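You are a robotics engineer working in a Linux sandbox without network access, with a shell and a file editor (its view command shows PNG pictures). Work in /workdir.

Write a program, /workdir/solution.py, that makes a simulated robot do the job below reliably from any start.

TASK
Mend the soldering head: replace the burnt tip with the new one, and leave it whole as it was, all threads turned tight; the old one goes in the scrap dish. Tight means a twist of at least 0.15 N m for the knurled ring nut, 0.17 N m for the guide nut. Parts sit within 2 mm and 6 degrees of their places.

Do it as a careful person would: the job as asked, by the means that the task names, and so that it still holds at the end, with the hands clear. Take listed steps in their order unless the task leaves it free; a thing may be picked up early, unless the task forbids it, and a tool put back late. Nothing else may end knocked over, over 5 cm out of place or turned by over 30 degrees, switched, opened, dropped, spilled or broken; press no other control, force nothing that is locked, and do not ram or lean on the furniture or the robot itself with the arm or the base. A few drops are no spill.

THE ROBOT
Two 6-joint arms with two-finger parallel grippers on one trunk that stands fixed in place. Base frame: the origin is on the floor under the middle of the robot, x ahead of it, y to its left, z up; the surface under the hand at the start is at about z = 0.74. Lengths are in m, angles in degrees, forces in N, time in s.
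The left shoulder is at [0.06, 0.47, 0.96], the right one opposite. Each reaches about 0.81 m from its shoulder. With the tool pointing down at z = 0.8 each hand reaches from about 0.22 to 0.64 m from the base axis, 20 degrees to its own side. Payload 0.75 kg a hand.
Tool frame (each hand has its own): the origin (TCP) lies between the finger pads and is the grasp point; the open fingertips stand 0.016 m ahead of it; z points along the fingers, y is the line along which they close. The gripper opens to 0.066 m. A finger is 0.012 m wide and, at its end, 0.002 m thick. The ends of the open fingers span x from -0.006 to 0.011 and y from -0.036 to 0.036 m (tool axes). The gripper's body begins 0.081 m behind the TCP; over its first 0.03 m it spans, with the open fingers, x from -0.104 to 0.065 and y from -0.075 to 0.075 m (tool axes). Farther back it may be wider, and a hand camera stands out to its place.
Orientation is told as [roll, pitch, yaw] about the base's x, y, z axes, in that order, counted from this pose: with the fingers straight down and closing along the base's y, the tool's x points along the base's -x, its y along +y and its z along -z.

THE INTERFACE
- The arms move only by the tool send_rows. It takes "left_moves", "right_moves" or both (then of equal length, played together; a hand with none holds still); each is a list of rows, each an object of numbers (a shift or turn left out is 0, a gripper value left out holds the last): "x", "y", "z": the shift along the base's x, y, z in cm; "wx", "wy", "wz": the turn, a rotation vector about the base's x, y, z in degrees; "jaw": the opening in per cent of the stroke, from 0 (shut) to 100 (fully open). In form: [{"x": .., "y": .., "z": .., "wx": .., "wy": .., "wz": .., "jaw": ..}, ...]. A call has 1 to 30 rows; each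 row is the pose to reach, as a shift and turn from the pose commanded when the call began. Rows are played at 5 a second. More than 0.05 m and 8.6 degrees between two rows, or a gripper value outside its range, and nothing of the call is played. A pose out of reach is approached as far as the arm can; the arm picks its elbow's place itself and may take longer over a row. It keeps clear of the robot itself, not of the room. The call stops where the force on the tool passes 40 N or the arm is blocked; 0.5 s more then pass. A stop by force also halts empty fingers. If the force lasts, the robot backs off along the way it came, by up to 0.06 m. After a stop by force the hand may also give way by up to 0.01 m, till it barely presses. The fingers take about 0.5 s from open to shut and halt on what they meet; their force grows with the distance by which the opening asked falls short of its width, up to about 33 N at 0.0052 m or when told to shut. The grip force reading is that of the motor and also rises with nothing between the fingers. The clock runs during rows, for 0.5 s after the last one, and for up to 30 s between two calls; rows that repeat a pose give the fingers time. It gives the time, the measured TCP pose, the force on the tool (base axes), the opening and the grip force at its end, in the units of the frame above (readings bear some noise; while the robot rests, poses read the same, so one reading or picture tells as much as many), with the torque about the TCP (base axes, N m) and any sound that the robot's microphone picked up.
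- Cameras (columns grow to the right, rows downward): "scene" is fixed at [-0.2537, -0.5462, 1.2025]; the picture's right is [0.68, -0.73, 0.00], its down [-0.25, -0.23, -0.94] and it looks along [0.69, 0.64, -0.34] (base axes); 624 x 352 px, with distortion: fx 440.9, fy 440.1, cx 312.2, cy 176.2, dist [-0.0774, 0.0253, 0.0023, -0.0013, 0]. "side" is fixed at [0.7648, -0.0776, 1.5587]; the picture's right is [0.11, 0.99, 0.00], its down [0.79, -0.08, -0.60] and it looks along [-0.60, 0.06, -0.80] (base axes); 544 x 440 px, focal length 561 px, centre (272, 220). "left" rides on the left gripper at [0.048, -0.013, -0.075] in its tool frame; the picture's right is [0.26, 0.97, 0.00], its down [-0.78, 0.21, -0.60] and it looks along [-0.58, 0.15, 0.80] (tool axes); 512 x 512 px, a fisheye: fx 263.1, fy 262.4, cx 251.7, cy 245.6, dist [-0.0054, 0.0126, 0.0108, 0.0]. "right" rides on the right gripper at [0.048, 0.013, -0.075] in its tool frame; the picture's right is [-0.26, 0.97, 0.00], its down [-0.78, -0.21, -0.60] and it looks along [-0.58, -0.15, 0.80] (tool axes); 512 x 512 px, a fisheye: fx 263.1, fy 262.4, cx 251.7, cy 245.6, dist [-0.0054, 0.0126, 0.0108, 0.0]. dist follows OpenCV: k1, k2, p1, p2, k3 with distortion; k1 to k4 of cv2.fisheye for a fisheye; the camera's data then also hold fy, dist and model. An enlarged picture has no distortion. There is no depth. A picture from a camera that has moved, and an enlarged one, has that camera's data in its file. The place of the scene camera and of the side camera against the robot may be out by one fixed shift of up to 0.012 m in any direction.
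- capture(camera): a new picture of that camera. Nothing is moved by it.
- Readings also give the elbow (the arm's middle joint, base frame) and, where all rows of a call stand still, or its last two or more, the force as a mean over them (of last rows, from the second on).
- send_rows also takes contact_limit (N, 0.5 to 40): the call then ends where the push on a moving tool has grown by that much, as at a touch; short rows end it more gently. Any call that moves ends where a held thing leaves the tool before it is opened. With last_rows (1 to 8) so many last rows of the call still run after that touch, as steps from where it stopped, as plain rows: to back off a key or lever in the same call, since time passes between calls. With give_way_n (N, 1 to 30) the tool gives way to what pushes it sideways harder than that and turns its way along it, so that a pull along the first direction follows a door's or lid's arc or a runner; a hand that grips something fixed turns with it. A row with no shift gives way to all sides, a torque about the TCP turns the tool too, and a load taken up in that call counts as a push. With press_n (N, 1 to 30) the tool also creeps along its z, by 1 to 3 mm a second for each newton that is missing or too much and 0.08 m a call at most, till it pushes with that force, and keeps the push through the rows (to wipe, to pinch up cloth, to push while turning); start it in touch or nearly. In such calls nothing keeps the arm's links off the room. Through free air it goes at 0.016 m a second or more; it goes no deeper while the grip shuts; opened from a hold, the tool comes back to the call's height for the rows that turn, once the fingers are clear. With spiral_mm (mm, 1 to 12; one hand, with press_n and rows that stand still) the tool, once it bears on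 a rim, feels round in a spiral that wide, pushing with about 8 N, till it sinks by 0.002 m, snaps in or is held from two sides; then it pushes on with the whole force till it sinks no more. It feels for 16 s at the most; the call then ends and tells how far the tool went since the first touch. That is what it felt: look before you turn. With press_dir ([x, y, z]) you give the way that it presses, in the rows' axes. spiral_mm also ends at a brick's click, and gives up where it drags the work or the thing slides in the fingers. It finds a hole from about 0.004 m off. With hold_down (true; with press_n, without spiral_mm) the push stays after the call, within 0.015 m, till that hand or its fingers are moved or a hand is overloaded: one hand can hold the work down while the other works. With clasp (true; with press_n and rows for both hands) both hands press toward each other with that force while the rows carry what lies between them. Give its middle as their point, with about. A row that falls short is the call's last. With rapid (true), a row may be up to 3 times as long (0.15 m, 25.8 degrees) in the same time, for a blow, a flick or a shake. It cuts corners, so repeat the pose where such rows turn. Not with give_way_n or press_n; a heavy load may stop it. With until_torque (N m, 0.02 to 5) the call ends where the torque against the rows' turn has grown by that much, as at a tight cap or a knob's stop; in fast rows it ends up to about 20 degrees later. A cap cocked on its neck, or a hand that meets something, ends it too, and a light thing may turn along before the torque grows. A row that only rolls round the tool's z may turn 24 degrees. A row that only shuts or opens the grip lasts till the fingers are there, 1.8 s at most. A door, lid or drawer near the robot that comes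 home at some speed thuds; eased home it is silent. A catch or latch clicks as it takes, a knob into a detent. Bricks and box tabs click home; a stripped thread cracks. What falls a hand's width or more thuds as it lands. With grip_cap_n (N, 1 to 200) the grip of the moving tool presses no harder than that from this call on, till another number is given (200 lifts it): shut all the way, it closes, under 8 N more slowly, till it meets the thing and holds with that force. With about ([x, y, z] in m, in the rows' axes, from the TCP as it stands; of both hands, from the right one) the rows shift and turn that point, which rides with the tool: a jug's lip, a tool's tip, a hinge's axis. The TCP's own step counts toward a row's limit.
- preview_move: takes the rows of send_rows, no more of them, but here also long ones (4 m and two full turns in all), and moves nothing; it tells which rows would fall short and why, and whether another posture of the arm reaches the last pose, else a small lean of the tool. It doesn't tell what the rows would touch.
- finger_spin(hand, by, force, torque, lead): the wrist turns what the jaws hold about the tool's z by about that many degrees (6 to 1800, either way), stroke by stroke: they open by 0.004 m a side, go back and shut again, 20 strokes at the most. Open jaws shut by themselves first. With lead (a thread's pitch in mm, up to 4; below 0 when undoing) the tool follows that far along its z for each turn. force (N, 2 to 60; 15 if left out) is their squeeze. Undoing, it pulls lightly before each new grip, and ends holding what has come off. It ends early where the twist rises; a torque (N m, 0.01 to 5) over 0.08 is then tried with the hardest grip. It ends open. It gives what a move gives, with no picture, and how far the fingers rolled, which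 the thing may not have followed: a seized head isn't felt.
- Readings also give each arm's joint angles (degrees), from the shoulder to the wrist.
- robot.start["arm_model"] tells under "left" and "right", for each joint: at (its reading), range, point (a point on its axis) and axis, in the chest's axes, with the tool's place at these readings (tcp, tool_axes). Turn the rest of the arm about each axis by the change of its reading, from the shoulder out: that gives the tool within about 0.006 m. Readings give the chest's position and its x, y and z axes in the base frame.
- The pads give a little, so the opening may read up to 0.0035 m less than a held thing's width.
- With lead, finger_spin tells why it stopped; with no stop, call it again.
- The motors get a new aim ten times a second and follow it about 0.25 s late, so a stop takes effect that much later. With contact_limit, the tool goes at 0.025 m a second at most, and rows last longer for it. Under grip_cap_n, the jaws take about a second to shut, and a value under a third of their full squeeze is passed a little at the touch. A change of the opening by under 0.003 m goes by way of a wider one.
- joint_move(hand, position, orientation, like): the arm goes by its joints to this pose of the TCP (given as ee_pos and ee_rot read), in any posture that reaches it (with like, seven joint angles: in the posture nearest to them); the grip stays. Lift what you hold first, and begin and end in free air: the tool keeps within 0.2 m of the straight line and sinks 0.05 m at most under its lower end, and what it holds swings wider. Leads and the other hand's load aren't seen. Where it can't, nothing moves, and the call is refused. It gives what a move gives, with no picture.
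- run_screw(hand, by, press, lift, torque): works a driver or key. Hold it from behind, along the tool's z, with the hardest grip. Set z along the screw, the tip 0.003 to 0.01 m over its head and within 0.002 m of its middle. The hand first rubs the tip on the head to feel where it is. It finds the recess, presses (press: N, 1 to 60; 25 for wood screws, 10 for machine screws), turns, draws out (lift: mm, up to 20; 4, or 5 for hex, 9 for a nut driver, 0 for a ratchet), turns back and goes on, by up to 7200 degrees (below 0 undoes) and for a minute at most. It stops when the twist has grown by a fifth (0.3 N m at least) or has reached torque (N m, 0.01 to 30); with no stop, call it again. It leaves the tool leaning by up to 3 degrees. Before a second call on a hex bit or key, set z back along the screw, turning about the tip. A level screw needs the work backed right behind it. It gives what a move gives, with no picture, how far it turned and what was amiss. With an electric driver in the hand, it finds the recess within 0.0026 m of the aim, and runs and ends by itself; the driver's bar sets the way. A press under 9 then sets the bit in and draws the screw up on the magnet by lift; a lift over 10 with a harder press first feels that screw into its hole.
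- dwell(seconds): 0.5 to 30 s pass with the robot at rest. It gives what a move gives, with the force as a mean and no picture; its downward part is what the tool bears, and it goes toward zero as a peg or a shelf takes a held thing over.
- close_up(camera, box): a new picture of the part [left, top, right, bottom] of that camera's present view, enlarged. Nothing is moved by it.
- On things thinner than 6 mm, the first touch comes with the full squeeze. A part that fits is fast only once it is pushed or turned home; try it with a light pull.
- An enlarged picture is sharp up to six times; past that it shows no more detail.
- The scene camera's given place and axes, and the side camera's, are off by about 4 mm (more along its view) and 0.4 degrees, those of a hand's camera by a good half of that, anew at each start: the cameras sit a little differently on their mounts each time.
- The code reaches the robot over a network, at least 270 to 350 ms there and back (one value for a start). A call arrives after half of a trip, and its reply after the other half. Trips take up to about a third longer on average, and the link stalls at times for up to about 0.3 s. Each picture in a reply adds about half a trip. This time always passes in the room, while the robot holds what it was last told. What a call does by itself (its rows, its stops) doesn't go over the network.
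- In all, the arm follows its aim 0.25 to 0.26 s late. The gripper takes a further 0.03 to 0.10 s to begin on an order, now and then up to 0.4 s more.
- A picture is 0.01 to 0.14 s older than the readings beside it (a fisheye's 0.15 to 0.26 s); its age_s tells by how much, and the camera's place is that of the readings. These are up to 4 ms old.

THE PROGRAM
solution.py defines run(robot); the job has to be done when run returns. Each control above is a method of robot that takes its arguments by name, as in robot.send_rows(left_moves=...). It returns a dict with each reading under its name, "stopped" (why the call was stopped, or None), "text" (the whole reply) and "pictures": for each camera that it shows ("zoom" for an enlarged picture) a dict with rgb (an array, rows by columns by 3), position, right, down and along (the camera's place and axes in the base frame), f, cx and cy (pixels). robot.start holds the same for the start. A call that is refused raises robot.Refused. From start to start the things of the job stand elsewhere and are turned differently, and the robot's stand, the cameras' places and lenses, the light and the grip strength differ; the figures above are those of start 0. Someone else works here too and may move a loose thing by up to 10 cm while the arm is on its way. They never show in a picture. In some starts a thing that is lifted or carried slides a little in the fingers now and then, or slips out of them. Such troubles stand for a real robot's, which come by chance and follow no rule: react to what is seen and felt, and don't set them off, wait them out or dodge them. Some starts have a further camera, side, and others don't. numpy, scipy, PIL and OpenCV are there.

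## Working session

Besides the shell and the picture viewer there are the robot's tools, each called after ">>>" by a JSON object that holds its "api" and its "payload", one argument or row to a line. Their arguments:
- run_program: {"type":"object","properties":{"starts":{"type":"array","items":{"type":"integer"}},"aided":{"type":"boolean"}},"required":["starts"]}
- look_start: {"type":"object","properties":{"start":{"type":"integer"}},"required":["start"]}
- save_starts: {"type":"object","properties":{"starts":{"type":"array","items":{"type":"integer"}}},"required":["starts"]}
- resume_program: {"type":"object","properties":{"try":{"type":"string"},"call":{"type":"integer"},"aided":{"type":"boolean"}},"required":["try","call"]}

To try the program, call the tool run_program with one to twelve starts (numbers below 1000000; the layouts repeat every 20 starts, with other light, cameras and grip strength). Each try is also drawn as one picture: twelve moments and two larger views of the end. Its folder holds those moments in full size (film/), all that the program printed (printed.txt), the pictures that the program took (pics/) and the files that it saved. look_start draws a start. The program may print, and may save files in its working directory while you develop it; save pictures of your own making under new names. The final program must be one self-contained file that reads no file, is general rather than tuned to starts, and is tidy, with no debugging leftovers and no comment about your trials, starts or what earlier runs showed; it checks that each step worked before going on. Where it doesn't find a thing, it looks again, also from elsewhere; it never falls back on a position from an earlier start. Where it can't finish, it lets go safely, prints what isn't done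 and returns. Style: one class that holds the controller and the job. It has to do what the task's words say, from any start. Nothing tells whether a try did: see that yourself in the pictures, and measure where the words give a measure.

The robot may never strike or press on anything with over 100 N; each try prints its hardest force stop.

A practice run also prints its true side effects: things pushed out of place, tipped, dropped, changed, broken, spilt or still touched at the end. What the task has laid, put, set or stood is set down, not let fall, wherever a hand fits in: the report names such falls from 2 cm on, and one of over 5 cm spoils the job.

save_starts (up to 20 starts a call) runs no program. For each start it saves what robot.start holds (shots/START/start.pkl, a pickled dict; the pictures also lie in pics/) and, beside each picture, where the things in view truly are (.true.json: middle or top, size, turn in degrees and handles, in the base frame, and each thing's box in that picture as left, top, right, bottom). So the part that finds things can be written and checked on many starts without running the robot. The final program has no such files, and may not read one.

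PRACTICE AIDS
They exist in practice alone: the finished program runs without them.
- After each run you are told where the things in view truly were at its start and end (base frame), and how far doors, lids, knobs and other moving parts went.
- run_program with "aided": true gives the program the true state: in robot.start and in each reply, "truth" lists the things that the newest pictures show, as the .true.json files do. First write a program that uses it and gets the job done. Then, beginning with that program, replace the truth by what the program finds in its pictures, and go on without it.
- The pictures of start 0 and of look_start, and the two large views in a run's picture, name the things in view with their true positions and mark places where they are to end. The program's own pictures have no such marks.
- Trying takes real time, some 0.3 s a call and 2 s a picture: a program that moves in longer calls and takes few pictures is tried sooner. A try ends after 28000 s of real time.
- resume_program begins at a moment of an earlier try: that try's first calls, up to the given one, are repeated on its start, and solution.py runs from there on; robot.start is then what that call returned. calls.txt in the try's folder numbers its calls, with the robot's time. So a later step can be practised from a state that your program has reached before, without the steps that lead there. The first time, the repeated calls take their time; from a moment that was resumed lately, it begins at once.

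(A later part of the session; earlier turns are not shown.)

>>> {"api": "run_program", "payload": {
  "starts": [80,81,82,83,84,86,88,89,91,94,96,98],
  "aided": true
}}

```text
start 80: the program ran to its end; ended at 607 s after 302 calls; force stops 0; side effects: none; picture: runs/034_start80/film.png
truly, at the start (base frame, m): new tip middle [0.4, -0.14, 0.778], turned -90.0 degrees; tip sleeve middle [0.35, 0.04, 0.852], turned -90.0 degrees; wire guide middle [0.35, -0.002, 0.878], turned -90.0 degrees; knurled ring nut middle [0.35, 0.04, 0.833], turned -90.0 degrees; guide nut middle [0.35, -0.03, 0.865], turned -90.0 degrees; burnt tip middle [0.35, 0.04, 0.862], turned -90.0 degrees; scrap dish top [0.375, -0.234, 0.752], turned 52.0 degrees; service stand middle [0.35, 0.04, 0.809], turned -90.0 degrees; brown kit board middle [0.35, 0.02, 0.751], turned -90.0 degrees; scrap dish middle [0.375, -0.234, 0.758], turned 52.0 degrees; soldering head leaflet middle [0.589, 0.003, 0.873], turned -92.0 degrees
truly, at the end (base frame, m): new tip middle [0.35, 0.041, 0.862], turned -75.0 degrees; tip sleeve middle [0.23, -0.421, 0.75], turned -81.0 degrees; wire guide middle [0.351, 0.216, 0.781], turned -90.0 degrees; knurled ring nut middle [0.215, -0.431, 0.752], turned -60.0 degrees; guide nut middle [0.292, 0.181, 0.758], turned 63.0 degrees; burnt tip middle [0.379, -0.229, 0.757], turned -18.0 degrees; scrap dish top [0.375, -0.234, 0.752], turned 52.0 degrees; scrap dish middle [0.375, -0.234, 0.758], turned 52.0 degrees
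scrap the burnt tip: the burnt tip is not seen where it was set down
LAY sleeve
fit the sleeve and the ring nut: the sleeve does not go on
fit the sleeve and the ring nut: the right hand cannot reach [351.  34. 951.]
fit the sleeve and the ring nut: row 1 steps farther than a row can; nothing moved
fit the sleeve and the ring nut: row 1 steps farther than a row can; nothing moved
fit the sleeve and the ring nut: row 1 steps farther than a row can; nothing moved
fit the sleeve and the ring nut: row 1 steps farther than a row can; nothing moved
set down the sleeve: row 1 steps farther than a row can; nothing moved
set down the sleeve: row 1 steps farther than a row can; nothing moved
set down the sleeve: row 1 steps farther than a row can; nothing moved
set down the sleeve: row 1 steps farther than a row can; nothing moved
set down the sleeve: row 1 steps farther than a row can; nothing moved
set down the sleeve: row 1 steps farther than a row can; nothing moved
Not done: fit the sleeve and the ring nut; tighten the ring nut; fit the wire guide; fit the guide nut; tighten the guide nut

start 81: the program ran to its end; ended at 1372 s after 649 calls; force stops 0; side effects: none; picture: runs/034_start81/film.png
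truly, at the start (base frame, m): new tip middle [0.45, -0.14, 0.778], turned -90.0 degrees; tip sleeve middle [0.4, 0.04, 0.852], turned -90.0 degrees; wire guide middle [0.4, -0.002, 0.878], turned -90.0 degrees; knurled ring nut middle [0.4, 0.04, 0.833], turned -90.0 degrees; guide nut middle [0.4, -0.03, 0.865], turned -90.0 degrees; burnt tip middle [0.4, 0.04, 0.862], turned -90.0 degrees; scrap dish top [0.435, -0.218, 0.752], turned 25.0 degrees; service stand middle [0.4, 0.04, 0.809], turned -90.0 degrees; brown kit board middle [0.4, 0.02, 0.751], turned -90.0 degrees; scrap dish middle [0.435, -0.218, 0.758], turned 25.0 degrees; soldering head leaflet middle [0.687, -0.016, 0.873], turned -81.0 degrees
truly, at the end (base frame, m): new tip middle [0.399, 0.041, 0.862], turned -76.0 degrees; tip sleeve middle [0.326, -0.19, 0.758], turned -169.0 degrees; wire guide middle [0.402, 0.215, 0.781], turned -90.0 degrees; knurled ring nut middle [0.337, -0.202, 0.76], turned 44.0 degrees; guide nut middle [0.34, 0.184, 0.758], turned 64.0 degrees; burnt tip middle [0.43, -0.215, 0.757], turned 76.0 degrees; scrap dish top [0.435, -0.218, 0.752], turned 25.0 degrees; scrap dish middle [0.435, -0.218, 0.758], turned 25.0 degrees
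LAY sleeve
fit the sleeve and the ring nut: laid down
tighten the ring nut: the ring nut is not where it was
tighten the ring nut: the ring nut is not where it was
tighten the ring nut: the ring nut is not where it was
tighten the ring nut: the ring nut is not where it was
tighten the ring nut: the ring nut is not where it was
tighten the ring nut: the ring nut is not where it was
Not done: tighten the ring nut; fit the wire guide; fit the guide nut; tighten the guide nut

start 82: the program ran to its end; ended at 1386 s after 500 calls; force stops 0; side effects: none; picture: runs/034_start82/film.png
truly, at the start (base frame, m): new tip middle [0.4, -0.09, 0.778], turned -90.0 degrees; tip sleeve middle [0.35, 0.09, 0.852], turned -90.0 degrees; wire guide middle [0.35, 0.048, 0.878], turned -90.0 degrees; knurled ring nut middle [0.35, 0.09, 0.833], turned -90.0 degrees; guide nut middle [0.35, 0.02, 0.865], turned -90.0 degrees; burnt tip middle [0.35, 0.09, 0.862], turned -90.0 degrees; scrap dish top [0.33, -0.123, 0.752], turned 86.0 degrees; service stand middle [0.35, 0.09, 0.809], turned -90.0 degrees; brown kit board middle [0.35, 0.07, 0.751], turned -90.0 degrees; scrap dish middle [0.33, -0.123, 0.758], turned 86.0 degrees; soldering head leaflet middle [0.613, -0.011, 0.873], turned -93.0 degrees
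truly, at the end (base frame, m): new tip middle [0.346, 0.09, 0.862], turned -74.0 degrees; tip sleeve middle [0.346, 0.09, 0.852], turned -103.0 degrees; wire guide middle [0.347, 0.047, 0.878], turned -90.0 degrees; knurled ring nut middle [0.346, 0.09, 0.833], turned 85.0 degrees; guide nut middle [0.292, 0.235, 0.758], turned 99.0 degrees; burnt tip middle [0.332, -0.122, 0.757], turned -142.0 degrees; scrap dish top [0.33, -0.123, 0.752], turned 86.0 degrees; scrap dish middle [0.33, -0.123, 0.758], turned 86.0 degrees; service stand middle [0.346, 0.09, 0.809], turned -89.0 degrees
LAY guide nut
fit the guide nut: row 4 steps farther than a row can; nothing moved
fit the guide nut: the fingers did not close on the guide nut
fit the guide nut: row 4 steps farther than a row can; nothing moved
fit the guide nut: the fingers did not close on the guide nut
fit the guide nut: row 4 steps farther than a row can; nothing moved
fit the guide nut: row 4 steps farther than a row can; nothing moved
Not done: fit the guide nut; tighten the guide nut

start 83: the program ran to its end; ended at 1198 s after 584 calls; force stops 2, the hardest at 42 N; side effects: none; picture: runs/034_start83/film.png
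truly, at the start (base frame, m): new tip middle [0.4, 0.06, 0.778], turned -90.0 degrees; tip sleeve middle [0.35, 0.24, 0.852], turned -90.0 degrees; wire guide middle [0.35, 0.198, 0.878], turned -90.0 degrees; knurled ring nut middle [0.35, 0.24, 0.833], turned -90.0 degrees; guide nut middle [0.35, 0.17, 0.865], turned -90.0 degrees; burnt tip middle [0.35, 0.24, 0.862], turned -90.0 degrees; scrap dish top [0.409, -0.041, 0.752], turned 127.0 degrees; scrap dish middle [0.409, -0.041, 0.758], turned 127.0 degrees; service stand middle [0.35, 0.24, 0.809], turned -90.0 degrees; brown kit board middle [0.35, 0.22, 0.751], turned -90.0 degrees; soldering head leaflet middle [0.636, 0.157, 0.873], turned -99.0 degrees
truly, at the end (base frame, m): new tip middle [0.346, 0.238, 0.862], turned -92.0 degrees; tip sleeve middle [0.279, 0.11, 0.758], turned 59.0 degrees; wire guide middle [0.35, 0.417, 0.781], turned -90.0 degrees; knurled ring nut middle [0.296, 0.11, 0.76], turned 90.0 degrees; guide nut middle [0.292, 0.384, 0.758], turned 95.0 degrees; burnt tip middle [0.403, -0.04, 0.757], turned -143.0 degrees; scrap dish top [0.409, -0.042, 0.752], turned 127.0 degrees; service stand middle [0.347, 0.238, 0.809], turned -92.0 degrees; brown kit board middle [0.35, 0.22, 0.751], turned -90.0 degrees; soldering head leaflet middle [0.636, 0.157, 0.873], turned -99.0 degrees
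take off the sleeve and the ring nut: the burnt tip came along in the sleeve
LAY sleeve
fit the sleeve and the ring nut: laid down
fit the sleeve and the ring nut: the sleeve is not where it was
fit the sleeve and the ring nut: the sleeve is not where it was
fit the sleeve and the ring nut: the sleeve is not where it was
fit the sleeve and the ring nut: the left arm was stopped in row 5 (left hand): the force on the tool passed its limit at 42 N (the readings are from after the stop); the commanded pose is now the measured one
fit the sleeve and the ring nut: the sleeve is not seen where it was set down
Not done: fit the sleeve and the ring nut; tighten the ring nut; fit the wire guide; fit the guide nut; tighten the guide nut

start 84: the program ran to its end; ended at 1388 s after 678 calls; force stops 0; side effects: none; picture: runs/034_start84/film.png
truly, at the start (base frame, m): new tip middle [0.45, -0.09, 0.778], turned -90.0 degrees; tip sleeve middle [0.4, 0.09, 0.852], turned -90.0 degrees; wire guide middle [0.4, 0.048, 0.878], turned -90.0 degrees; knurled ring nut middle [0.4, 0.09, 0.833], turned -90.0 degrees; guide nut middle [0.4, 0.02, 0.865], turned -90.0 degrees; burnt tip middle [0.4, 0.09, 0.862], turned -90.0 degrees; scrap dish top [0.456, -0.182, 0.752], turned 94.0 degrees; scrap dish middle [0.456, -0.182, 0.758], turned 94.0 degrees; service stand middle [0.4, 0.09, 0.809], turned -90.0 degrees; brown kit board middle [0.4, 0.07, 0.751], turned -90.0 degrees; soldering head leaflet middle [0.679, 0.054, 0.873], turned -97.0 degrees
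truly, at the end (base frame, m): new tip middle [0.396, 0.087, 0.862], turned -75.0 degrees; tip sleeve middle [0.381, -0.005, 0.755], turned 80.0 degrees; wire guide middle [0.397, 0.045, 0.878], turned -91.0 degrees; knurled ring nut middle [0.397, 0.087, 0.833], turned -79.0 degrees; guide nut middle [0.396, 0.017, 0.865], turned 21.0 degrees; burnt tip middle [0.46, -0.178, 0.757], turned 5.0 degrees; scrap dish top [0.456, -0.182, 0.752], turned 94.0 degrees; scrap dish middle [0.456, -0.182, 0.758], turned 94.0 degrees; service stand middle [0.397, 0.087, 0.809], turned -90.0 degrees
LAY sleeve
fit the sleeve and the ring nut: laid down
fit the sleeve and the ring nut: the sleeve is not where it was
fit the sleeve and the ring nut: the sleeve is not where it was
tighten the ring nut: the ring nut is not where it was
tighten the ring nut: the ring nut is not where it was
tighten the ring nut: the ring nut is not where it was
fit the wire guide: the wire guide is not where it was
The head is whole again with its new tip.

start 86: the program ran to its end; ended at 767 s after 372 calls; force stops 0; side effects: none; picture: runs/034_start86/film.png
truly, at the start (base frame, m): new tip middle [0.45, 0.01, 0.778], turned -90.0 degrees; tip sleeve middle [0.4, 0.19, 0.852], turned -90.0 degrees; wire guide middle [0.4, 0.148, 0.878], turned -90.0 degrees; knurled ring nut middle [0.4, 0.19, 0.833], turned -90.0 degrees; guide nut middle [0.4, 0.12, 0.865], turned -90.0 degrees; burnt tip middle [0.4, 0.19, 0.862], turned -90.0 degrees; scrap dish top [0.355, 0.005, 0.752], turned -90.0 degrees; scrap dish middle [0.355, 0.005, 0.758], turned -90.0 degrees; service stand middle [0.4, 0.19, 0.809], turned -90.0 degrees; brown kit board middle [0.4, 0.17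, 0.751], turned -90.0 degrees; soldering head leaflet middle [0.667, 0.091, 0.873], turned -85.0 degrees
truly, at the end (base frame, m): new tip middle [0.395, 0.185, 0.862], turned -88.0 degrees; tip sleeve middle [0.363, 0.402, 0.761], turned -74.0 degrees; wire guide middle [0.393, 0.334, 0.781], turned -106.0 degrees; knurled ring nut middle [0.346, 0.399, 0.763], turned 104.0 degrees; guide nut middle [0.342, 0.334, 0.758], turned 87.0 degrees; burnt tip middle [0.353, 0.004, 0.757], turned -140.0 degrees; scrap dish top [0.355, 0.005, 0.752], turned -90.0 degrees; service stand middle [0.395, 0.185, 0.809], turned -88.0 degrees; brown kit board middle [0.4, 0.17, 0.751], turned -90.0 degrees
LAY sleeve
fit the sleeve and the ring nut: laid down
fit the sleeve and the ring nut: the sleeve is not where it was
fit the sleeve and the ring nut: the sleeve is not where it was
fit the sleeve and the ring nut: the sleeve is not where it was
fit the sleeve and the ring nut: the sleeve is not where it was
fit the sleeve and the ring nut: the sleeve is not where it was
Not done: fit the sleeve and the ring nut; tighten the ring nut; fit the wire guide; fit the guide nut; tighten the guide nut

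start 88: the program ran to its end; ended at 993 s after 512 calls; force stops 0; side effects: none; picture: runs/034_start88/film.png
truly, at the start (base frame, m): new tip middle [0.4, -0.04, 0.778], turned -90.0 degrees; tip sleeve middle [0.35, 0.14, 0.852], turned -90.0 degrees; wire guide middle [0.35, 0.098, 0.878], turned -90.0 degrees; knurled ring nut middle [0.35, 0.14, 0.833], turned -90.0 degrees; guide nut middle [0.35, 0.07, 0.865], turned -90.0 degrees; burnt tip middle [0.35, 0.14, 0.862], turned -90.0 degrees; scrap dish top [0.4, -0.138, 0.752], turned 88.0 degrees; scrap dish middle [0.4, -0.138, 0.758], turned 88.0 degrees; service stand middle [0.35, 0.14, 0.809], turned -90.0 degrees; brown kit board middle [0.35, 0.12, 0.751], turned -90.0 degrees; soldering head leaflet middle [0.6, 0.072, 0.873], turned -86.0 degrees
truly, at the end (base frame, m): new tip middle [0.347, 0.141, 0.862], turned -75.0 degrees; tip sleeve middle [0.347, 0.141, 0.852], turned -97.0 degrees; wire guide middle [0.348, 0.098, 0.878], turned -90.0 degrees; knurled ring nut middle [0.348, 0.141, 0.833], turned 81.0 degrees; guide nut middle [0.293, 0.282, 0.758], turned 63.0 degrees; burnt tip middle [0.389, -0.145, 0.757], turned -138.0 degrees; scrap dish top [0.4, -0.138, 0.752], turned 88.0 degrees; service stand middle [0.348, 0.141, 0.809], turned -90.0 degrees; brown kit board middle [0.35, 0.12, 0.751], turned -90.0 degrees; soldering head leaflet middle [0.6, 0.072, 0.873], turned -86.0 degrees; scrap dish middle [0.4, -0.138, 0.758], turned 88.0 degrees
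take off the sleeve and the ring nut: the burnt tip came along in the sleeve
take off the sleeve and the ring nut: the burnt tip came along in the sleeve
LAY guide nut
fit the guide nut: the fingers did not close on the guide nut
fit the guide nut: the fingers did not close on the guide nut
fit the guide nut: row 9 steps farther than a row can; nothing moved
fit the guide nut: row 1 steps farther than a row can; nothing moved
fit the guide nut: row 1 steps farther than a row can; nothing moved
fit the guide nut: row 1 steps farther than a row can; nothing moved
take the hand away: row 1 steps farther than a row can; nothing moved
take the hand away: row 1 steps farther than a row can; nothing moved
take the hand away: row 1 steps farther than a row can; nothing moved
take the hand away: row 1 steps farther than a row can; nothing moved
take the hand away: row 1 steps farther than a row can; nothing moved
take the hand away: row 1 steps farther than a row can; nothing moved
Not done: fit the guide nut; tighten the guide nut

start 89: the program ran to its end; ended at 1036 s after 498 calls; force stops 0; side effects: none; picture: runs/034_start89/film.png
truly, at the start (base frame, m): new tip middle [0.45, -0.09, 0.778], turned -90.0 degrees; tip sleeve middle [0.4, 0.09, 0.852], turned -90.0 degrees; wire guide middle [0.4, 0.048, 0.878], turned -90.0 degrees; knurled ring nut middle [0.4, 0.09, 0.833], turned -90.0 degrees; guide nut middle [0.4, 0.02, 0.865], turned -90.0 degrees; burnt tip middle [0.4, 0.09, 0.862], turned -90.0 degrees; scrap dish top [0.365, -0.137, 0.752], turned 38.0 degrees; service stand middle [0.4, 0.09, 0.809], turned -90.0 degrees; brown kit board middle [0.4, 0.07, 0.751], turned -90.0 degrees; scrap dish middle [0.365, -0.137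, 0.758], turned 38.0 degrees; soldering head leaflet middle [0.625, 0.127, 0.873], turned -91.0 degrees
truly, at the end (base frame, m): new tip middle [0.398, 0.088, 0.862], turned -75.0 degrees; tip sleeve middle [0.398, 0.088, 0.852], turned -82.0 degrees; wire guide middle [0.401, 0.264, 0.781], turned -90.0 degrees; knurled ring nut middle [0.398, 0.088, 0.833], turned 129.0 degrees; guide nut middle [0.341, 0.234, 0.758], turned 83.0 degrees; burnt tip middle [0.366, -0.139, 0.757], turned 149.0 degrees; scrap dish top [0.366, -0.138, 0.752], turned 38.0 degrees; scrap dish middle [0.366, -0.138, 0.758], turned 38.0 degrees; soldering head leaflet middle [0.625, 0.127, 0.873], turned -91.0 degrees; service stand middle [0.398, 0.088, 0.809], turned -88.0 degrees; brown kit board middle [0.4, 0.069, 0.751], turned -90.0 degrees
LAY burnt tip
scrap the burnt tip: laid down
scrap the burnt tip: the burnt tip is not seen where it was set down
fit the wire guide: the wire guide does not go on
fit the wire guide: the wire guide does not go on
fit the wire guide: the wire guide does not go on
fit the wire guide: the wire guide does not go on
fit the wire guide: the wire guide does not go on
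fit the wire guide: the wire guide does not go on
Not done: fit the wire guide; fit the guide nut; tighten the guide nut

start 91: the program ran to its end; ended at 1137 s after 518 calls; force stops 0; side effects: none; picture: runs/034_start91/film.png
truly, at the start (base frame, m): new tip middle [0.5, -0.09, 0.778], turned -90.0 degrees; tip sleeve middle [0.45, 0.09, 0.852], turned -90.0 degrees; wire guide middle [0.45, 0.048, 0.878], turned -90.0 degrees; knurled ring nut middle [0.45, 0.09, 0.833], turned -90.0 degrees; guide nut middle [0.45, 0.02, 0.865], turned -90.0 degrees; burnt tip middle [0.45, 0.09, 0.862], turned -90.0 degrees; scrap dish top [0.405, -0.095, 0.752], turned -90.0 degrees; scrap dish middle [0.405, -0.095, 0.758], turned -90.0 degrees; service stand middle [0.45, 0.09, 0.809], turned -90.0 degrees; brown kit board middle [0.45, 0.07, 0.751], turned -90.0 degrees; soldering head leaflet middle [0.704, 0.074, 0.873], turned -83.0 degrees
truly, at the end (base frame, m): new tip middle [0.447, 0.087, 0.862], turned -77.0 degrees; tip sleeve middle [0.353, 0.137, 0.758], turned 161.0 degrees; wire guide middle [0.451, 0.266, 0.781], turned -90.0 degrees; knurled ring nut middle [0.358, 0.154, 0.76], turned -16.0 degrees; guide nut middle [0.392, 0.232, 0.758], turned 169.0 degrees; burnt tip middle [0.399, -0.088, 0.757], turned 56.0 degrees; scrap dish top [0.405, -0.095, 0.752], turned -90.0 degrees; scrap dish middle [0.405, -0.095, 0.758], turned -90.0 degrees; service stand middle [0.447, 0.088, 0.809], turned -91.0 degrees
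LAY sleeve
fit the sleeve and the ring nut: laid down
fit the sleeve and the ring nut: the sleeve was not found
fit the sleeve and the ring nut: the sleeve was not found
Not done: fit the sleeve and the ring nut; tighten the ring nut; fit the wire guide; fit the guide nut; tighten the guide nut

start 94: the program ran to its end; ended at 1167 s after 532 calls; force stops 0; side effects: none; picture: runs/034_start94/film.png
truly, at the start (base frame, m): new tip middle [0.45, 0.01, 0.778], turned -90.0 degrees; tip sleeve middle [0.4, 0.19, 0.852], turned -90.0 degrees; wire guide middle [0.4, 0.148, 0.878], turned -90.0 degrees; knurled ring nut middle [0.4, 0.19, 0.833], turned -90.0 degrees; guide nut middle [0.4, 0.12, 0.865], turned -90.0 degrees; burnt tip middle [0.4, 0.19, 0.862], turned -90.0 degrees; scrap dish top [0.355, 0.005, 0.752], turned -90.0 degrees; scrap dish middle [0.355, 0.005, 0.758], turned -90.0 degrees; service stand middle [0.4, 0.19, 0.809], turned -90.0 degrees; brown kit board middle [0.4, 0.17, 0.751], turned -90.0 degrees; soldering head leaflet middle [0.654, 0.208, 0.873], turned -97.0 degrees
truly, at the end (base frame, m): new tip middle [0.396, 0.187, 0.862], turned -76.0 degrees; tip sleeve middle [0.397, 0.187, 0.852], turned -91.0 degrees; wire guide middle [0.396, 0.145, 0.878], turned -92.0 degrees; knurled ring nut middle [0.396, 0.187, 0.833], turned 126.0 degrees; guide nut middle [0.395, 0.117, 0.865], turned 140.0 degrees; burnt tip middle [0.353, 0.011, 0.757], turned 52.0 degrees; scrap dish top [0.355, 0.005, 0.752], turned -90.0 degrees; service stand middle [0.396, 0.187, 0.809], turned -91.0 degrees; soldering head leaflet middle [0.654, 0.208, 0.873], turned -97.0 degrees; brown kit board middle [0.4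, 0.17, 0.751], turned -90.0 degrees
LAY guide nut
fit the guide nut: laid down
The head is whole again with its new tip.

start 96: the program ran to its end; ended at 885 s after 418 calls; force stops 0; side effects: none; picture: runs/034_start96/film.png
truly, at the start (base frame, m): new tip middle [0.4, -0.09, 0.778], turned -90.0 degrees; tip sleeve middle [0.35, 0.09, 0.852], turned -90.0 degrees; wire guide middle [0.35, 0.048, 0.878], turned -90.0 degrees; knurled ring nut middle [0.35, 0.09, 0.833], turned -90.0 degrees; guide nut middle [0.35, 0.02, 0.865], turned -90.0 degrees; burnt tip middle [0.35, 0.09, 0.862], turned -90.0 degrees; scrap dish top [0.305, -0.095, 0.752], turned -90.0 degrees; scrap dish middle [0.305, -0.095, 0.758], turned -90.0 degrees; service stand middle [0.35, 0.09, 0.809], turned -90.0 degrees; brown kit board middle [0.35, 0.07, 0.751], turned -90.0 degrees; soldering head leaflet middle [0.604, -0.021, 0.873], turned -98.0 degrees
truly, at the end (base frame, m): new tip middle [0.349, 0.089, 0.862], turned -76.0 degrees; tip sleeve middle [0.349, 0.089, 0.852], turned -102.0 degrees; wire guide middle [0.35, 0.047, 0.878], turned -88.0 degrees; knurled ring nut middle [0.348, 0.089, 0.833], turned 108.0 degrees; guide nut middle [0.35, 0.019, 0.865], turned -2.0 degrees; burnt tip middle [0.301, -0.093, 0.757], turned -136.0 degrees; scrap dish top [0.305, -0.095, 0.752], turned -90.0 degrees; service stand middle [0.348, 0.089, 0.809], turned -89.0 degrees; scrap dish middle [0.305, -0.095, 0.758], turned -90.0 degrees
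The head is whole again with its new tip.

start 98: the program ran to its end; ended at 536 s after 243 calls; force stops 0; side effects: none; picture: runs/034_start98/film.png
truly, at the start (base frame, m): new tip middle [0.4, -0.04, 0.778], turned -90.0 degrees; tip sleeve middle [0.35, 0.14, 0.852], turned -90.0 degrees; wire guide middle [0.35, 0.098, 0.878], turned -90.0 degrees; knurled ring nut middle [0.35, 0.14, 0.833], turned -90.0 degrees; guide nut middle [0.35, 0.07, 0.865], turned -90.0 degrees; burnt tip middle [0.35, 0.14, 0.862], turned -90.0 degrees; scrap dish top [0.368, -0.134, 0.752], turned 68.0 degrees; scrap dish middle [0.368, -0.134, 0.758], turned 68.0 degrees; service stand middle [0.35, 0.14, 0.809], turned -90.0 degrees; brown kit board middle [0.35, 0.12, 0.751], turned -90.0 degrees; soldering head leaflet middle [0.646, 0.043, 0.873], turned -107.0 degrees
truly, at the end (base frame, m): new tip middle [0.2, 0.165, 0.745], turned 77.0 degrees; tip sleeve middle [0.293, 0.334, 0.769], turned -73.0 degrees; wire guide middle [0.351, 0.317, 0.781], turned -90.0 degrees; knurled ring nut middle [0.293, 0.334, 0.759], turned 112.0 degrees; guide nut middle [0.291, 0.285, 0.758], turned 63.0 degrees; burnt tip middle [0.364, -0.131, 0.757], turned -160.0 degrees; scrap dish top [0.368, -0.134, 0.752], turned 68.0 degrees; service stand middle [0.348, 0.139, 0.809], turned -90.0 degrees; brown kit board middle [0.35, 0.12, 0.751], turned -90.0 degrees; scrap dish middle [0.368, -0.134, 0.758], turned 68.0 degrees
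LAY new tip
fit the new tip: the new tip does not go on
fit the new tip: the left hand cannot reach [ 204.  193. 1018.]
fit the new tip: the left hand cannot reach [ 204.  193. 1018.]
fit the new tip: the left hand cannot reach [ 204.  193. 1018.]
fit the new tip: the left hand cannot reach [ 204.  193. 1018.]
fit the new tip: the left hand cannot reach [ 204.  193. 1018.]
set down the new tip: the left hand cannot reach [ 204.  193. 1018.]
set down the new tip: the left hand cannot reach [ 204.  193. 1018.]
set down the new tip: the left hand cannot reach [ 204.  193. 1018.]
set down the new tip: the left hand cannot reach [ 204.  193. 1018.]
set down the new tip: the left hand cannot reach [ 204.  193. 1018.]
set down the new tip: the left hand cannot reach [ 204.  193. 1018.]
take the hand away: the left hand cannot reach [ 205.  194. 1017.]
take the hand away: the left hand cannot reach [ 205.  194. 1017.]
take the hand away: the left hand cannot reach [ 205.  194. 1017.]
take the hand away: the left hand cannot reach [ 205.  194. 1017.]
take the hand away: the left hand cannot reach [ 205.  194. 1017.]
take the hand away: the left hand cannot reach [ 205.  194. 1017.]
Not done: fit the new tip; fit the sleeve and the ring nut; tighten the ring nut; fit the wire guide; fit the guide nut; tighten the guide nut
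```

```bash
cd /workdir; show(){ f=runs/034_start$1/log.txt; n=$(grep -n "$2" $f | head -1 | cut -d: -f1); sed -n "$n,$((n+$3))p" $f | grep -v "^TAKES\|obs .w" | cut -c1-$4; }; echo 80; show 80 "^LAY" 40 200; echo 98; show 98 "^LAY" 50 200; echo 89;  show 89 "===== 10" 75 200
```

```text
80
LAY 247 sleeve [ -37.23 -127.95] -173.28733221211357
PLAN sleeve right lean 60 tool 60 side 0
 248 glide    r tcp [  1.     2.46 939.58] z [3.74 6.3 ] hd 59.9 gap 17.5 F [-0.9 -0.8 -2.4] M [ 0.12 -0.11 -0.01] q [61. 49. 37. -1. 87.  3.] g 0.0
        miss [-0.37 -0.31  2.16]
 249 sweep    r tcp [-59.74 187.1  943.79] z [24.84 42.79] hd 60.3 gap 17.5 F [-0.1 -2.4 -0.9] M [ 0.09 -0.06  0.09] q [ 76.  52.  49. -35.  24.  42.] g 0.1
 251 glide    r tcp [-59.58 187.2  808.99] z [24.76 42.98] hd 60.2 gap 26.4 F [ 0.1 -0.5  0.9] M [0.02 0.05 0.02] q [ 76.  64.  51. -69.  14.  77.] g 0.1
        miss [-0.05  0.17  1.81]
 253 obs rz sleeve     ok  ag 0.76 n 167 sur 1.2 [ 0.26 -0.33 -0.35 -0.11 -0.3  -0.01] 0.1s [-56.81 192.01 769.01] z [-0.03 -0.09] yaw 60.1 TRUE[253] [-57. 192. 769.] yaw -77.0 tilt 0
 253 settle 1.5 calls 0 [-0.07 -0.49 -1.06  0.17  0.03 -0.17] -> [-0.07 -0.49 -1.06  0.17  0.03 -0.17]
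 254 glide    r tcp [-59.3  186.92 794.  ] z [24.81 43.17] hd 60.3 gap 26.4 F [ 0.7 -3.4  2.8] M [ 0.   -0.02  0.12] q [ 76.  66.  51. -76.  13.  85.] g 0.0
        miss [-0.23  0.32 -5.44]
 258 settle 0.6 calls 4 [-0.23  0.32 -5.44 -0.15  0.22 -0.12] -> [ 0.02 -0.43 -1.94 -0.53  0.07 -0.12]
 259 gap      r tcp [-59.   187.95 790.89] z [24.86 43.45] hd 60.2 gap 11.6 F [-0.5 -2.3  3.7] M [0.06 0.11 0.1 ] q [ 76.  66.  51. -80.  13.  89.] g 11.0
 260 glide    r tcp [-59.2  188.27 797.88] z [24.94 43.57] hd 60.2 gap 11.6 F [ 0.3 -0.2  0.4] M [-0.08 -0.06 -0.15] q [ 76.  65.  51. -80.  13.  88.] g 10.9
        miss [ 0.18 -0.34  4.97]
 261 glide    r tcp [-59.03 185.42 856.45] z [24.76 43.2 ] hd 61.0 gap 11.6 F [-0.2 -2.5 -0.4] M [-0.1  -0.07 -0.13] q [ 76.  58.  54. -59.  15.  67.] g 11.3
        miss [0.06 2.58 9.53]
PLAN put board [ -37.23 -127.95  761.  ] tilt 94 tool 33
 262 glide    r tcp [-60.72 185.3  971.31] z [24.48 43.52] hd 61.3 gap 11.6 F [1.1 5.3 1.1] M [-0.1   0.03 -0.05] q [ 76.  49.  49. -32.  25.  39.] g 11.0
        miss [1.74 0.05 2.76]
 264 sweep    r tcp [ -76.96 -130.6   945.77] z [31.09  4.04] hd -173.6 gap 11.6 F [ 0.1 -0.4  1. ] M [-0.14  0.08 -0.08] q [ 75.  10. 106. -39.  55. -90.] g 10.7
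 266 glide    r tcp [ -78.06 -134.53  809.96] z [30.84  2.86] hd -172.8 gap 11.6 F [-0.3 -0.4  1.7] M [-0.05 -0.01 -0.01] q [ 75.  26. 113. -52.  40. -70.] g 11.3
        miss [  1.02   2.11 -28.09]
 268 obs rz sleeve     ok  ag 0.61 n 254 sur 0.7 [ 0.68 -0.2  -0.13 -0.16 -0.32  0.02] 0.1s [ -56.95 -132.53  805.38] z [-56.82  -6.73] yaw -7.9 TRUE[268] [ -57. -133.  805.] yaw 100.0 tilt 93
 280 settle 2.0 calls 12 [  1.88   2.46 -32.34   0.9   -0.83   0.01] -> [ 36.4   69.83 -11.93  24.99 -11.1   -3.73]
 281 glide    r tcp [-111.66 -202.18  797.65] z [ 22.29 -16.6 ] hd -159.2 gap 11.6 F [-0.6 -0.7 -0.3] M [0.1  0.08 0.03] q [ 76.  26. 114. -34.  56. -97.] g 10.8
        miss [ 36.37  72.85 -35.67]
 282 glide    r tcp [-111.77 -202.28  797.75] z [ 22.24 -16.71] hd -158.9 gap 11.6 F [ 0.5  3.  -2.6] M [0.13 0.01 0.08] q [ 76.  26. 114. -34.  56. -98.] g 10.5
        miss [ 36.49  72.97 -36.78]
 283 glide    r tcp [-145.9  -273.15  871.25] z [ 15.19 -35.62] hd -152.9 gap 11.6 F [0.5 1.5 1.2] M [-0.15 -0.01 -0.07] q [  77.   19.  114.  -25.   83. -119.] g 11.1
        miss [ 35.74  73.99 -39.87]
!!!!! TROUBLE 283 Trouble('the sleeve does not go on') ['<lambda>:1578', 'fit:1775', 'lay:1772', 'put:1734', 'put:1370']
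PLAN put stand [  0.   0. 834.] tilt 0 tool 61
98
LAY 196 new tip [ -39.42 -132.98] -144.88771021236792
PLAN new tip left lean 60 tool 60 side 0
 197 glide    l tcp [  15.7  -262.64  937.57] z [ 15.06 -36.47] hd -67.1 gap 17.0 F [ 2.9 -5.3 -0.7] M [ 0.11  0.03 -0.03] q [ 58.  40.  63.  16.  38. -12.] g 0.0
        miss [-1.46 -0.02  4.95]
 198 sweep    l tcp [  43.85 -177.43  941.28] z [49.31  0.55] hd -0.3 gap 17.0 F [ 0.1 -0.1 -2. ] M [0.05 0.02 0.09] q [ 69.  43.  66. -58.  69.  99.] g 0.0
 200 glide    l tcp [  42.97 -181.07  832.95] z [49.49 -0.11] hd 0.6 gap 24.8 F [ 0.7 -1.3 -0.3] M [0.03 0.04 0.11] q [ 69.  53.  68. -64.  64. 113.] g 0.0
        miss [ 1.64  1.07 -1.31]
 202 obs lz new tip    ok  ag 0.81 n 94 sur 0.5 [ 0.27  0.04 -0.12  0.18  0.03  0.01] 0.1s [  50.1  -179.99  777.99] z [ 0.02 -0.13] yaw 0.0 TRUE[202] [  50. -180.  778.] yaw -90.0 tilt 0
 202 settle 1.5 calls 0 [ 0.96 -0.53 -4.71  0.31 -0.24 -0.33] -> [ 0.96 -0.53 -4.71  0.31 -0.24 -0.33]
 203 glide    l tcp [  45.68 -180.36  790.25] z [49.43  0.01] hd 0.6 gap 17.0 F [ 2.6 -5.8 -1.7] M [-0.07  0.03 -0.07] q [ 69.  59.  66. -66.  62. 116.] g 0.0
        miss [-0.97  0.37  0.4 ]
 213 settle 0.6 calls 10 [-0.97  0.37  0.4   0.37 -0.37 -0.16] -> [ 0.25  0.49 -1.66  0.22  0.2  -0.01]
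 214 gap      l tcp [  44.93 -179.64  793.27] z [49.86  0.3 ] hd 0.7 gap 7.5 F [ 1.5 -3.4 -0.7] M [-0.09  0.05 -0.06] q [ 69.  59.  66. -67.  63. 117.] g 32.7
 215 glide    l tcp [  43.67 -179.37  801.2 ] z [49.71  0.34] hd 0.7 gap 7.5 F [ 2.9 -7.9 -3. ] M [ 0.04 -0.03  0.16] q [ 69.  57.  67. -66.  63. 116.] g 32.5
        miss [ 1.28 -0.29  4.11]
 216 glide    l tcp [  44.37 -179.36  826.89] z [49.71  0.47] hd 1.6 gap 7.5 F [ 0.8 -1.9 -2.6] M [0.07 0.02 0.14] q [ 69.  54.  67. -65.  64. 114.] g 33.0
        miss [ 0.58 -0.31 -0.18]
PLAN put board [ -39.42 -132.98  754.1 ] tilt 92 tool 31
 217 glide    l tcp [  44.89 -179.14  978.7 ] z [49.62  0.62] hd 1.4 gap 7.5 F [ 0.4 -1.2 -1.4] M [ 0.1  -0.06  0.12] q [ 69.  41.  62. -56.  71.  95.] g 33.0
        miss [-0.5  -0.24  1.09]
 219 sweep    l tcp [ -76.38 -159.39  942.39] z [24.46 17.06] hd -144.6 gap 7.5 F [  2.8 -10.1   1.7] M [0.11 0.04 0.04] q [ 74.  47.  44. -23. 103. -70.] g 33.0
 221 glide    l tcp [ -74.59 -160.57  803.91] z [24.53 16.41] hd -144.8 gap 7.5 F [0.1 0.6 8. ] M [-0.56  0.83 -0.1 ] q [ 73.  55.  56. -23.  85. -60.] g 32.9
        miss [ -1.72   1.29 -36.11]
 223 obs lz new tip    ok  ag 0.78 n 179 sur 1.8 [ 0.44  0.41  0.67 -0.45 -1.55 -0.07] 0.1s [ -62.28 -151.74  799.13] z [-46.88 -32.95] yaw -59.6 TRUE[223] [ -62. -151.  799.] yaw 125.0 tilt 91
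 235 settle 2.0 calls 12 [ -1.66   1.53 -41.02   1.35  -1.53   0.01] -> [ 23.3  -91.69 -66.54 -54.78 -26.39  29.65]
 237 glide    l tcp [-112.76  -64.24  828.59] z [22.66 41.57] hd 161.7 gap 7.5 F [-0.2 -0.1 -3.3] M [-0.15  0.01 -0.02] q [  77.   55.   64.  -28.  110. -107.] g 33.2
        miss [ 35.74 -99.16 -75.28]
 239 glide    l tcp [-108.47  -48.2   843.53] z [24.6  43.63] hd 156.9 gap 7.5 F [ 3.1 -0.8 -4.7] M [-0.01 -0.06  0.19] q [  77.   53.   67.  -31.  112. -113.] g 32.5
        miss [  30.88 -115.49  -92.  ]
 240 glide    l tcp [-157.86   45.94  984.94] z [43.31 37.3 ] hd 127.0 gap 7.5 F [0.2 0.3 1.8] M [ 0.02 -0.06 -0.01] q [  89.   26.  107.  -50.  119. -169.] g 33.2
        miss [  44.8   -93.69 -110.56]
!!!!! TROUBLE 240 Trouble('the new tip does not go on') ['<lambda>:1577', 'fit:1775', 'lay:1772', 'put:1734', 'put:1370']
PLAN put stand [  0.   0. 832.] tilt 0 tool 59
!!!!! TROUBLE 240 Trouble('the left hand cannot reach [ 204.  193. 1018.]') ['<lambda>:1577', 'fit:1775', 'fit:1459', 'carry:1407', 'put:1734', 'put:1364', 'travel:1263', 'rise:1249', 'glide:1713', 'g
PLAN put stand [  0.   0. 832.] tilt 0 tool 59
!!!!! TROUBLE 240 Trouble('the left hand cannot reach [ 204.  193. 1018.]') ['<lambda>:1577', 'fit:1775', 'fit:1459', 'carry:1407', 'put:1734', 'put:1364', 'travel:1263', 'rise:1249', 'glide:1713', 'g
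PLAN put stand [  0.   0. 832.] tilt 0 tool 59
!!!!! TROUBLE 240 Trouble('the left hand cannot reach [ 204.  193. 1018.]') ['<lambda>:1577', 'fit:1775', 'fit:1459', 'carry:1407', 'put:1734', 'put:1364', 'travel:1263', 'rise:1249', 'glide:1713', 'g
PLAN put stand [  0.   0. 832.] tilt 0 tool 59
!!!!! TROUBLE 240 Trouble('the left hand cannot reach [ 204.  193. 1018.]') ['<lambda>:1577', 'fit:1775', 'fit:1459', 'carry:1407', 'put:1734', 'put:1364', 'travel:1263', 'rise:1249', 'glide:1713', 'g
PLAN put stand [  0.   0. 832.] tilt 0 tool 59
!!!!! TROUBLE 240 Trouble('the left hand cannot reach [ 204.  193. 1018.]') ['<lambda>:1577', 'fit:1775', 'fit:1459', 'carry:1407', 'put:1734', 'put:1364', 'travel:1263', 'rise:1249', 'glide:1713', 'g
===== 13 set down the new tip
89
===== 10 fit the wire guide
LAY none wire guide
PLAN wire guide left lean 0 tool 0 side 0
 350 glide    l tcp [ -2.73  -0.08 941.34] z [ 0.2  -0.18] hd 31.5 gap 34.2 F [ 3.2 -4.   0.8] M [ 0.14  0.1  -0.03] q [48. 33. 64. -0. 85. 73.] g 0.1
        miss [ 0.3  -0.25 -0.06]
 351 sweep    l tcp [  0.59 166.2  943.14] z [0.39 0.04] hd -90.2 gap 34.2 F [-2.   1.8 -1.2] M [-0.02 -0.12  0.03] q [ 32.  13.  96.  -1.  73. -65.] g 0.1
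 353 glide    l tcp [  0.62 166.1  811.62] z [ 0.2  -0.04] hd -90.4 gap 32.3 F [-1.  -0.6 -1.1] M [-0.02  0.    0.03] q [ 32.  25. 106.  -0.  51. -65.] g 0.0
        miss [ 0.93 -0.35 -1.93]
 355 obs lz wire guide ok  ag 0.63 n 612 sur 0.6 [ 0.07  0.03  0.12  0.16 -0.14 -0.05] 0.1s [  1.55 149.74 767.69] z [-0.11 -0.18] yaw -0.3 TRUE[355] [  2. 177. 781.] yaw -90.0 tilt 0
 355 settle 1.5 calls 0 [ 0.65 -0.95 -4.72  0.18  0.06  0.1 ] -> [ 0.65 -0.95 -4.72  0.18  0.06  0.1 ]
 356 glide    l tcp [  1.74 165.78 770.49] z [0.21 0.14] hd -90.4 gap 32.3 F [-1.6  0.8 -0.1] M [-0.1  -0.1   0.01] q [ 32.  30. 106.  -1.  45. -65.] g 0.0
        miss [-0.13 -0.04  0.26]
 356 settle 0.6 calls 0 [-0.13 -0.04  0.26  0.04  0.1   0.13] -> [-0.13 -0.04  0.26  0.04  0.1   0.13]
 357 gap      l tcp [  1.93 165.37 770.6 ] z [0.31 0.13] hd -90.4 gap 17.5 F [1.1 0.2 0.8] M [0.09 0.12 0.02] q [ 32.  30. 106.  -1.  45. -65.] g 33.1
 358 glide    l tcp [  3.7  164.05 783.78] z [ 0.49 -0.  ] hd -90.4 gap 17.5 F [ 3.1 -1.6 -1. ] M [0.03 0.11 0.  ] q [ 32.  29. 106.  -1.  47. -65.] g 32.9
        miss [-1.79  1.37 -1.19]
 359 glide    l tcp [  2.38 164.82 799.96] z [ 0.48 -0.01] hd -90.3 gap 17.5 F [ 1.4 -0.3 -2.9] M [0.   0.05 0.  ] q [ 32.  27. 106.  -1.  49. -65.] g 33.1
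        miss [-0.48  0.57  0.64]
PLAN put stand [ -0. -70. 848.] tilt 0 tool 0
 360 glide    l tcp [  2.15 164.39 954.8 ] z [0.26 0.05] hd -90.4 gap 17.5 F [ 2.2 -1.  -0.5] M [0.03 0.11 0.  ] q [ 32.  12.  94.  -1.  75. -65.] g 33.3
        miss [ 0.27  0.42 -0.66]
 361 sweep    l tcp [ -2.24 -54.71 952.92] z [-0.15  0.21] hd -88.9 gap 17.5 F [-4.2  5.7 -2.3] M [-0.1  -0.05  0.  ] q [ 52.  47.  38.  -0.  98. -44.] g 33.0
 363 glide    l tcp [ -0.53 -55.74 899.19] z [ 0.12 -0.02] hd -88.4 gap 17.5 F [ 0.7 -1.2 -0.4] M [0.02 0.07 0.03] q [ 52.  46.  48.  -0.  87. -43.] g 33.2
        miss [-0.2   0.99  0.72]
 365 obs lz wire guide NO  ag 0.36 n 616 sur 2.8 [-0.53  0.91 -1.53  1.27  1.26 -0.74] 0.1s [  0.26 -70.92 896.43] z [ 0.16 -0.1 ] yaw 1.8 TRUE[365] [  0. -44. 904.] yaw -88.0 tilt 2
 366 obs lz wire guide ok  ag 0.55 n 603 sur 1.3 [ 0.31 -0.13 -5.18  1.44  1.24  0.31] 0.2s [  0.54 -71.   891.29] z [ 1.4 -1.5] yaw 2.1 TRUE[366] [  0. -44. 904.] yaw -88.0 tilt 2
 368 glide    l tcp [ -1.81 -54.3  897.35] z [ 1.27 -1.3 ] hd -88.7 gap 17.5 F [ 1.8 -0.6 -1.1] M [-0.05  0.05 -0.04] q [ 52.  44.  53.  -1.  83. -44.] g 33.2
        miss [ 0.76 -0.13  1.32]
 371 settle 0.45 calls 5 [-0.67  0.23 -0.3  -1.52 -1.38 -0.44] -> [-0.22 -0.38  0.66 -0.2   0.17  0.06]
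 372 glide    l tcp [ -0.48 -54.1  890.97] z [ 1.36 -1.51] hd -88.8 gap 17.5 F [-3.2  4.2 -0.2] M [-0.17 -0.03 -0.01] q [ 51.  44.  54.  -0.  82. -44.] g 32.8
        miss [-0.59 -0.28 -3.31]
 373 glide    l tcp [ -0.77 -53.93 881.19] z [ 1.65 -1.64] hd -89.0 gap 17.5 F [-5.   5.9  7.3] M [ 0.04  0.03 -0.06] q [ 52.  44.  56.  -1.  80. -44.] g 32.7
        miss [-0.35 -0.43 -7.53]
  SPIRAL 375 t: 783.4 | left_ee_pos: [0.4041, 0.0419, 0.8804] | left_ee_rot: [0.4, -0.7, -97.7] | left_contact_force: [-2.3, -1.8, 5.6] | left_mean force: [-2.58, 1.15, 5.55] | left_wrist_torque: [0.0
 377 glide    l tcp [  0.13 -53.25 916.9 ] z [ 1.34 -2.52] hd -91.3 gap 17.5 F [ 1.5 -3.  -0.2] M [-0.05 -0.01 -0.01] q [ 51.  43.  52.   0.  84. -47.] g 33.7
        miss [-0.06  0.18 -0.35]
!!!!! TROUBLE 377 Trouble('the wire guide does not go on') ['<lambda>:1580', 'fit:1775', 'fit:1459', 'carry:1407', 'put:1734', 'put:1370']
PLAN put stand [  0. -70. 848.] tilt 0 tool 2
 378 glide    l tcp [ -0.16 -52.75 958.19] z [ 1.35 -2.43] hd -91.3 gap 17.5 F [ 1.9 -1.9 -0.7] M [-0.04  0.   -0.01] q [ 51.  42.  45.   0.  92. -47.] g 32.9
        miss [ 0.29 -0.52  0.6 ]
 379 sweep    l tcp [ -0.93 -53.84 960.48] z [ 1.46 -1.42] hd -88.7 gap 17.5 F [-2.4  3.5 -2. ] M [-0.04 -0.1   0.  ] q [ 52.  43.  42.  -1.  94. -44.] g 32.9
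 381 glide    l tcp [ -1.45 -54.48 904.8 ] z [ 1.15 -1.35] hd -88.6 gap 17.5 F [-0.2 -0.1 -1.1] M [-0.03  0.07 -0.01] q [ 52.  44.  52.  -0.  84. -44.] g 33.4
        miss [ 0.6   0.11 -0.13]
 383 obs lz wire guide NO  ag 0.21 n 649 sur 2.4 [-0.17  0.54  0.48  0.46  0.91  0.26] 0.1s [ -0.26 -70.2  897.24] z [ 0.23 -0.04] yaw 1.8 TRUE[383] [  0. -35. 904.] yaw -90.0 tilt 25
 384 obs lz wire guide NO  ag 0.40 n 586 sur 3.2 [ -0.11   7.02   7.03 -17.63   0.72   0.11] 0.2s [ -0.25 -70.1  897.25] z [ 0.22 -0.03] yaw 1.8 TRUE[384] [  0. -35. 904.] yaw -90.0 tilt 25
 393 settle 0.45 calls 9 [-0.04 -0.18 -6.25 -0.04 -0.22  0.  ] -> [ 0.39  0.17 -0.68  0.03  0.1  -0.02]
 394 glide    l tcp [ -1.26 -54.21 887.6 ] z [ 1.33 -1.24] hd -88.4 gap 17.5 F [ 0.9 -1.3  1.8] M [0.07 0.13 0.01] q [ 52.  45.  54.  -1.  81. -43.] g 32.9
        miss [ 0.33 -0.17  0.07]
 395 glide    l tcp [  5.34 -49.69 879.44] z [ 1.83 -1.47] hd -88.3 gap 17.5 F [1.  2.  9.3] M [ 0.08  0.16 -0.04] q [ 51.  45.  56.  -1.  79. -44.] g 32.9
        miss [-6.4  -4.57 -5.78]
  SPIRAL 397 t: 829.6 | left_ee_pos: [0.4081, 0.0483, 0.8757] | left_ee_rot: [1.2, 0.0, -95.0] | left_contact_force: [2.6, 0.0, 4.3] | left_mean force: [1.63, 2.5, 6.19] | left_wrist_torque: [-0.05, -
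 399 glide    l tcp [  3.03 -45.98 910.16] z [ 1.74 -1.36] hd -88.5 gap 17.5 F [ 0.5  0.6 -2.3] M [-0.04 -0.02  0.02] q [ 51.  42.  54.  -1.  83. -44.] g 33.9
        miss [ 0.27 -0.38  2.1 ]
!!!!! TROUBLE 399 Trouble('the wire guide does not go on') ['<lambda>:1580', 'fit:1775', 'fit:1459', 'carry:1407', 'put:1734', 'put:1370']
PLAN put stand [  0. -70. 848.] tilt 0 tool 2
 400 glide    l tcp [  2.65 -45.58 958.16] z [ 1.65 -1.26] hd -88.5 gap 17.5 F [-0.8  0.9 -1.4] M [0.06 0.06 0.  ] q [ 51.  42.  46.  -1.  92. -44.] g 32.6
        miss [ 0.39 -0.42  0.81]
 401 sweep    l tcp [ -2.18 -55.79 958.46] z [ 1.5  -1.56] hd -88.6 gap 17.5 F [ 4.5 -5.7  1.7] M [0.08 0.08 0.  ] q [ 52.  43.  43.  -1.  93. -43.] g 33.0
 403 glide    l tcp [ -1.83 -55.25 904.15] z [ 1.48 -1.51] hd -88.6 gap 17.5 F [ 5.3 -6.4 -0.2] M [0.08 0.14 0.  ] q [ 52.  44.  53.  -1.  83. -43.] g 33.0
        miss [1.02 1.03 0.51]
```

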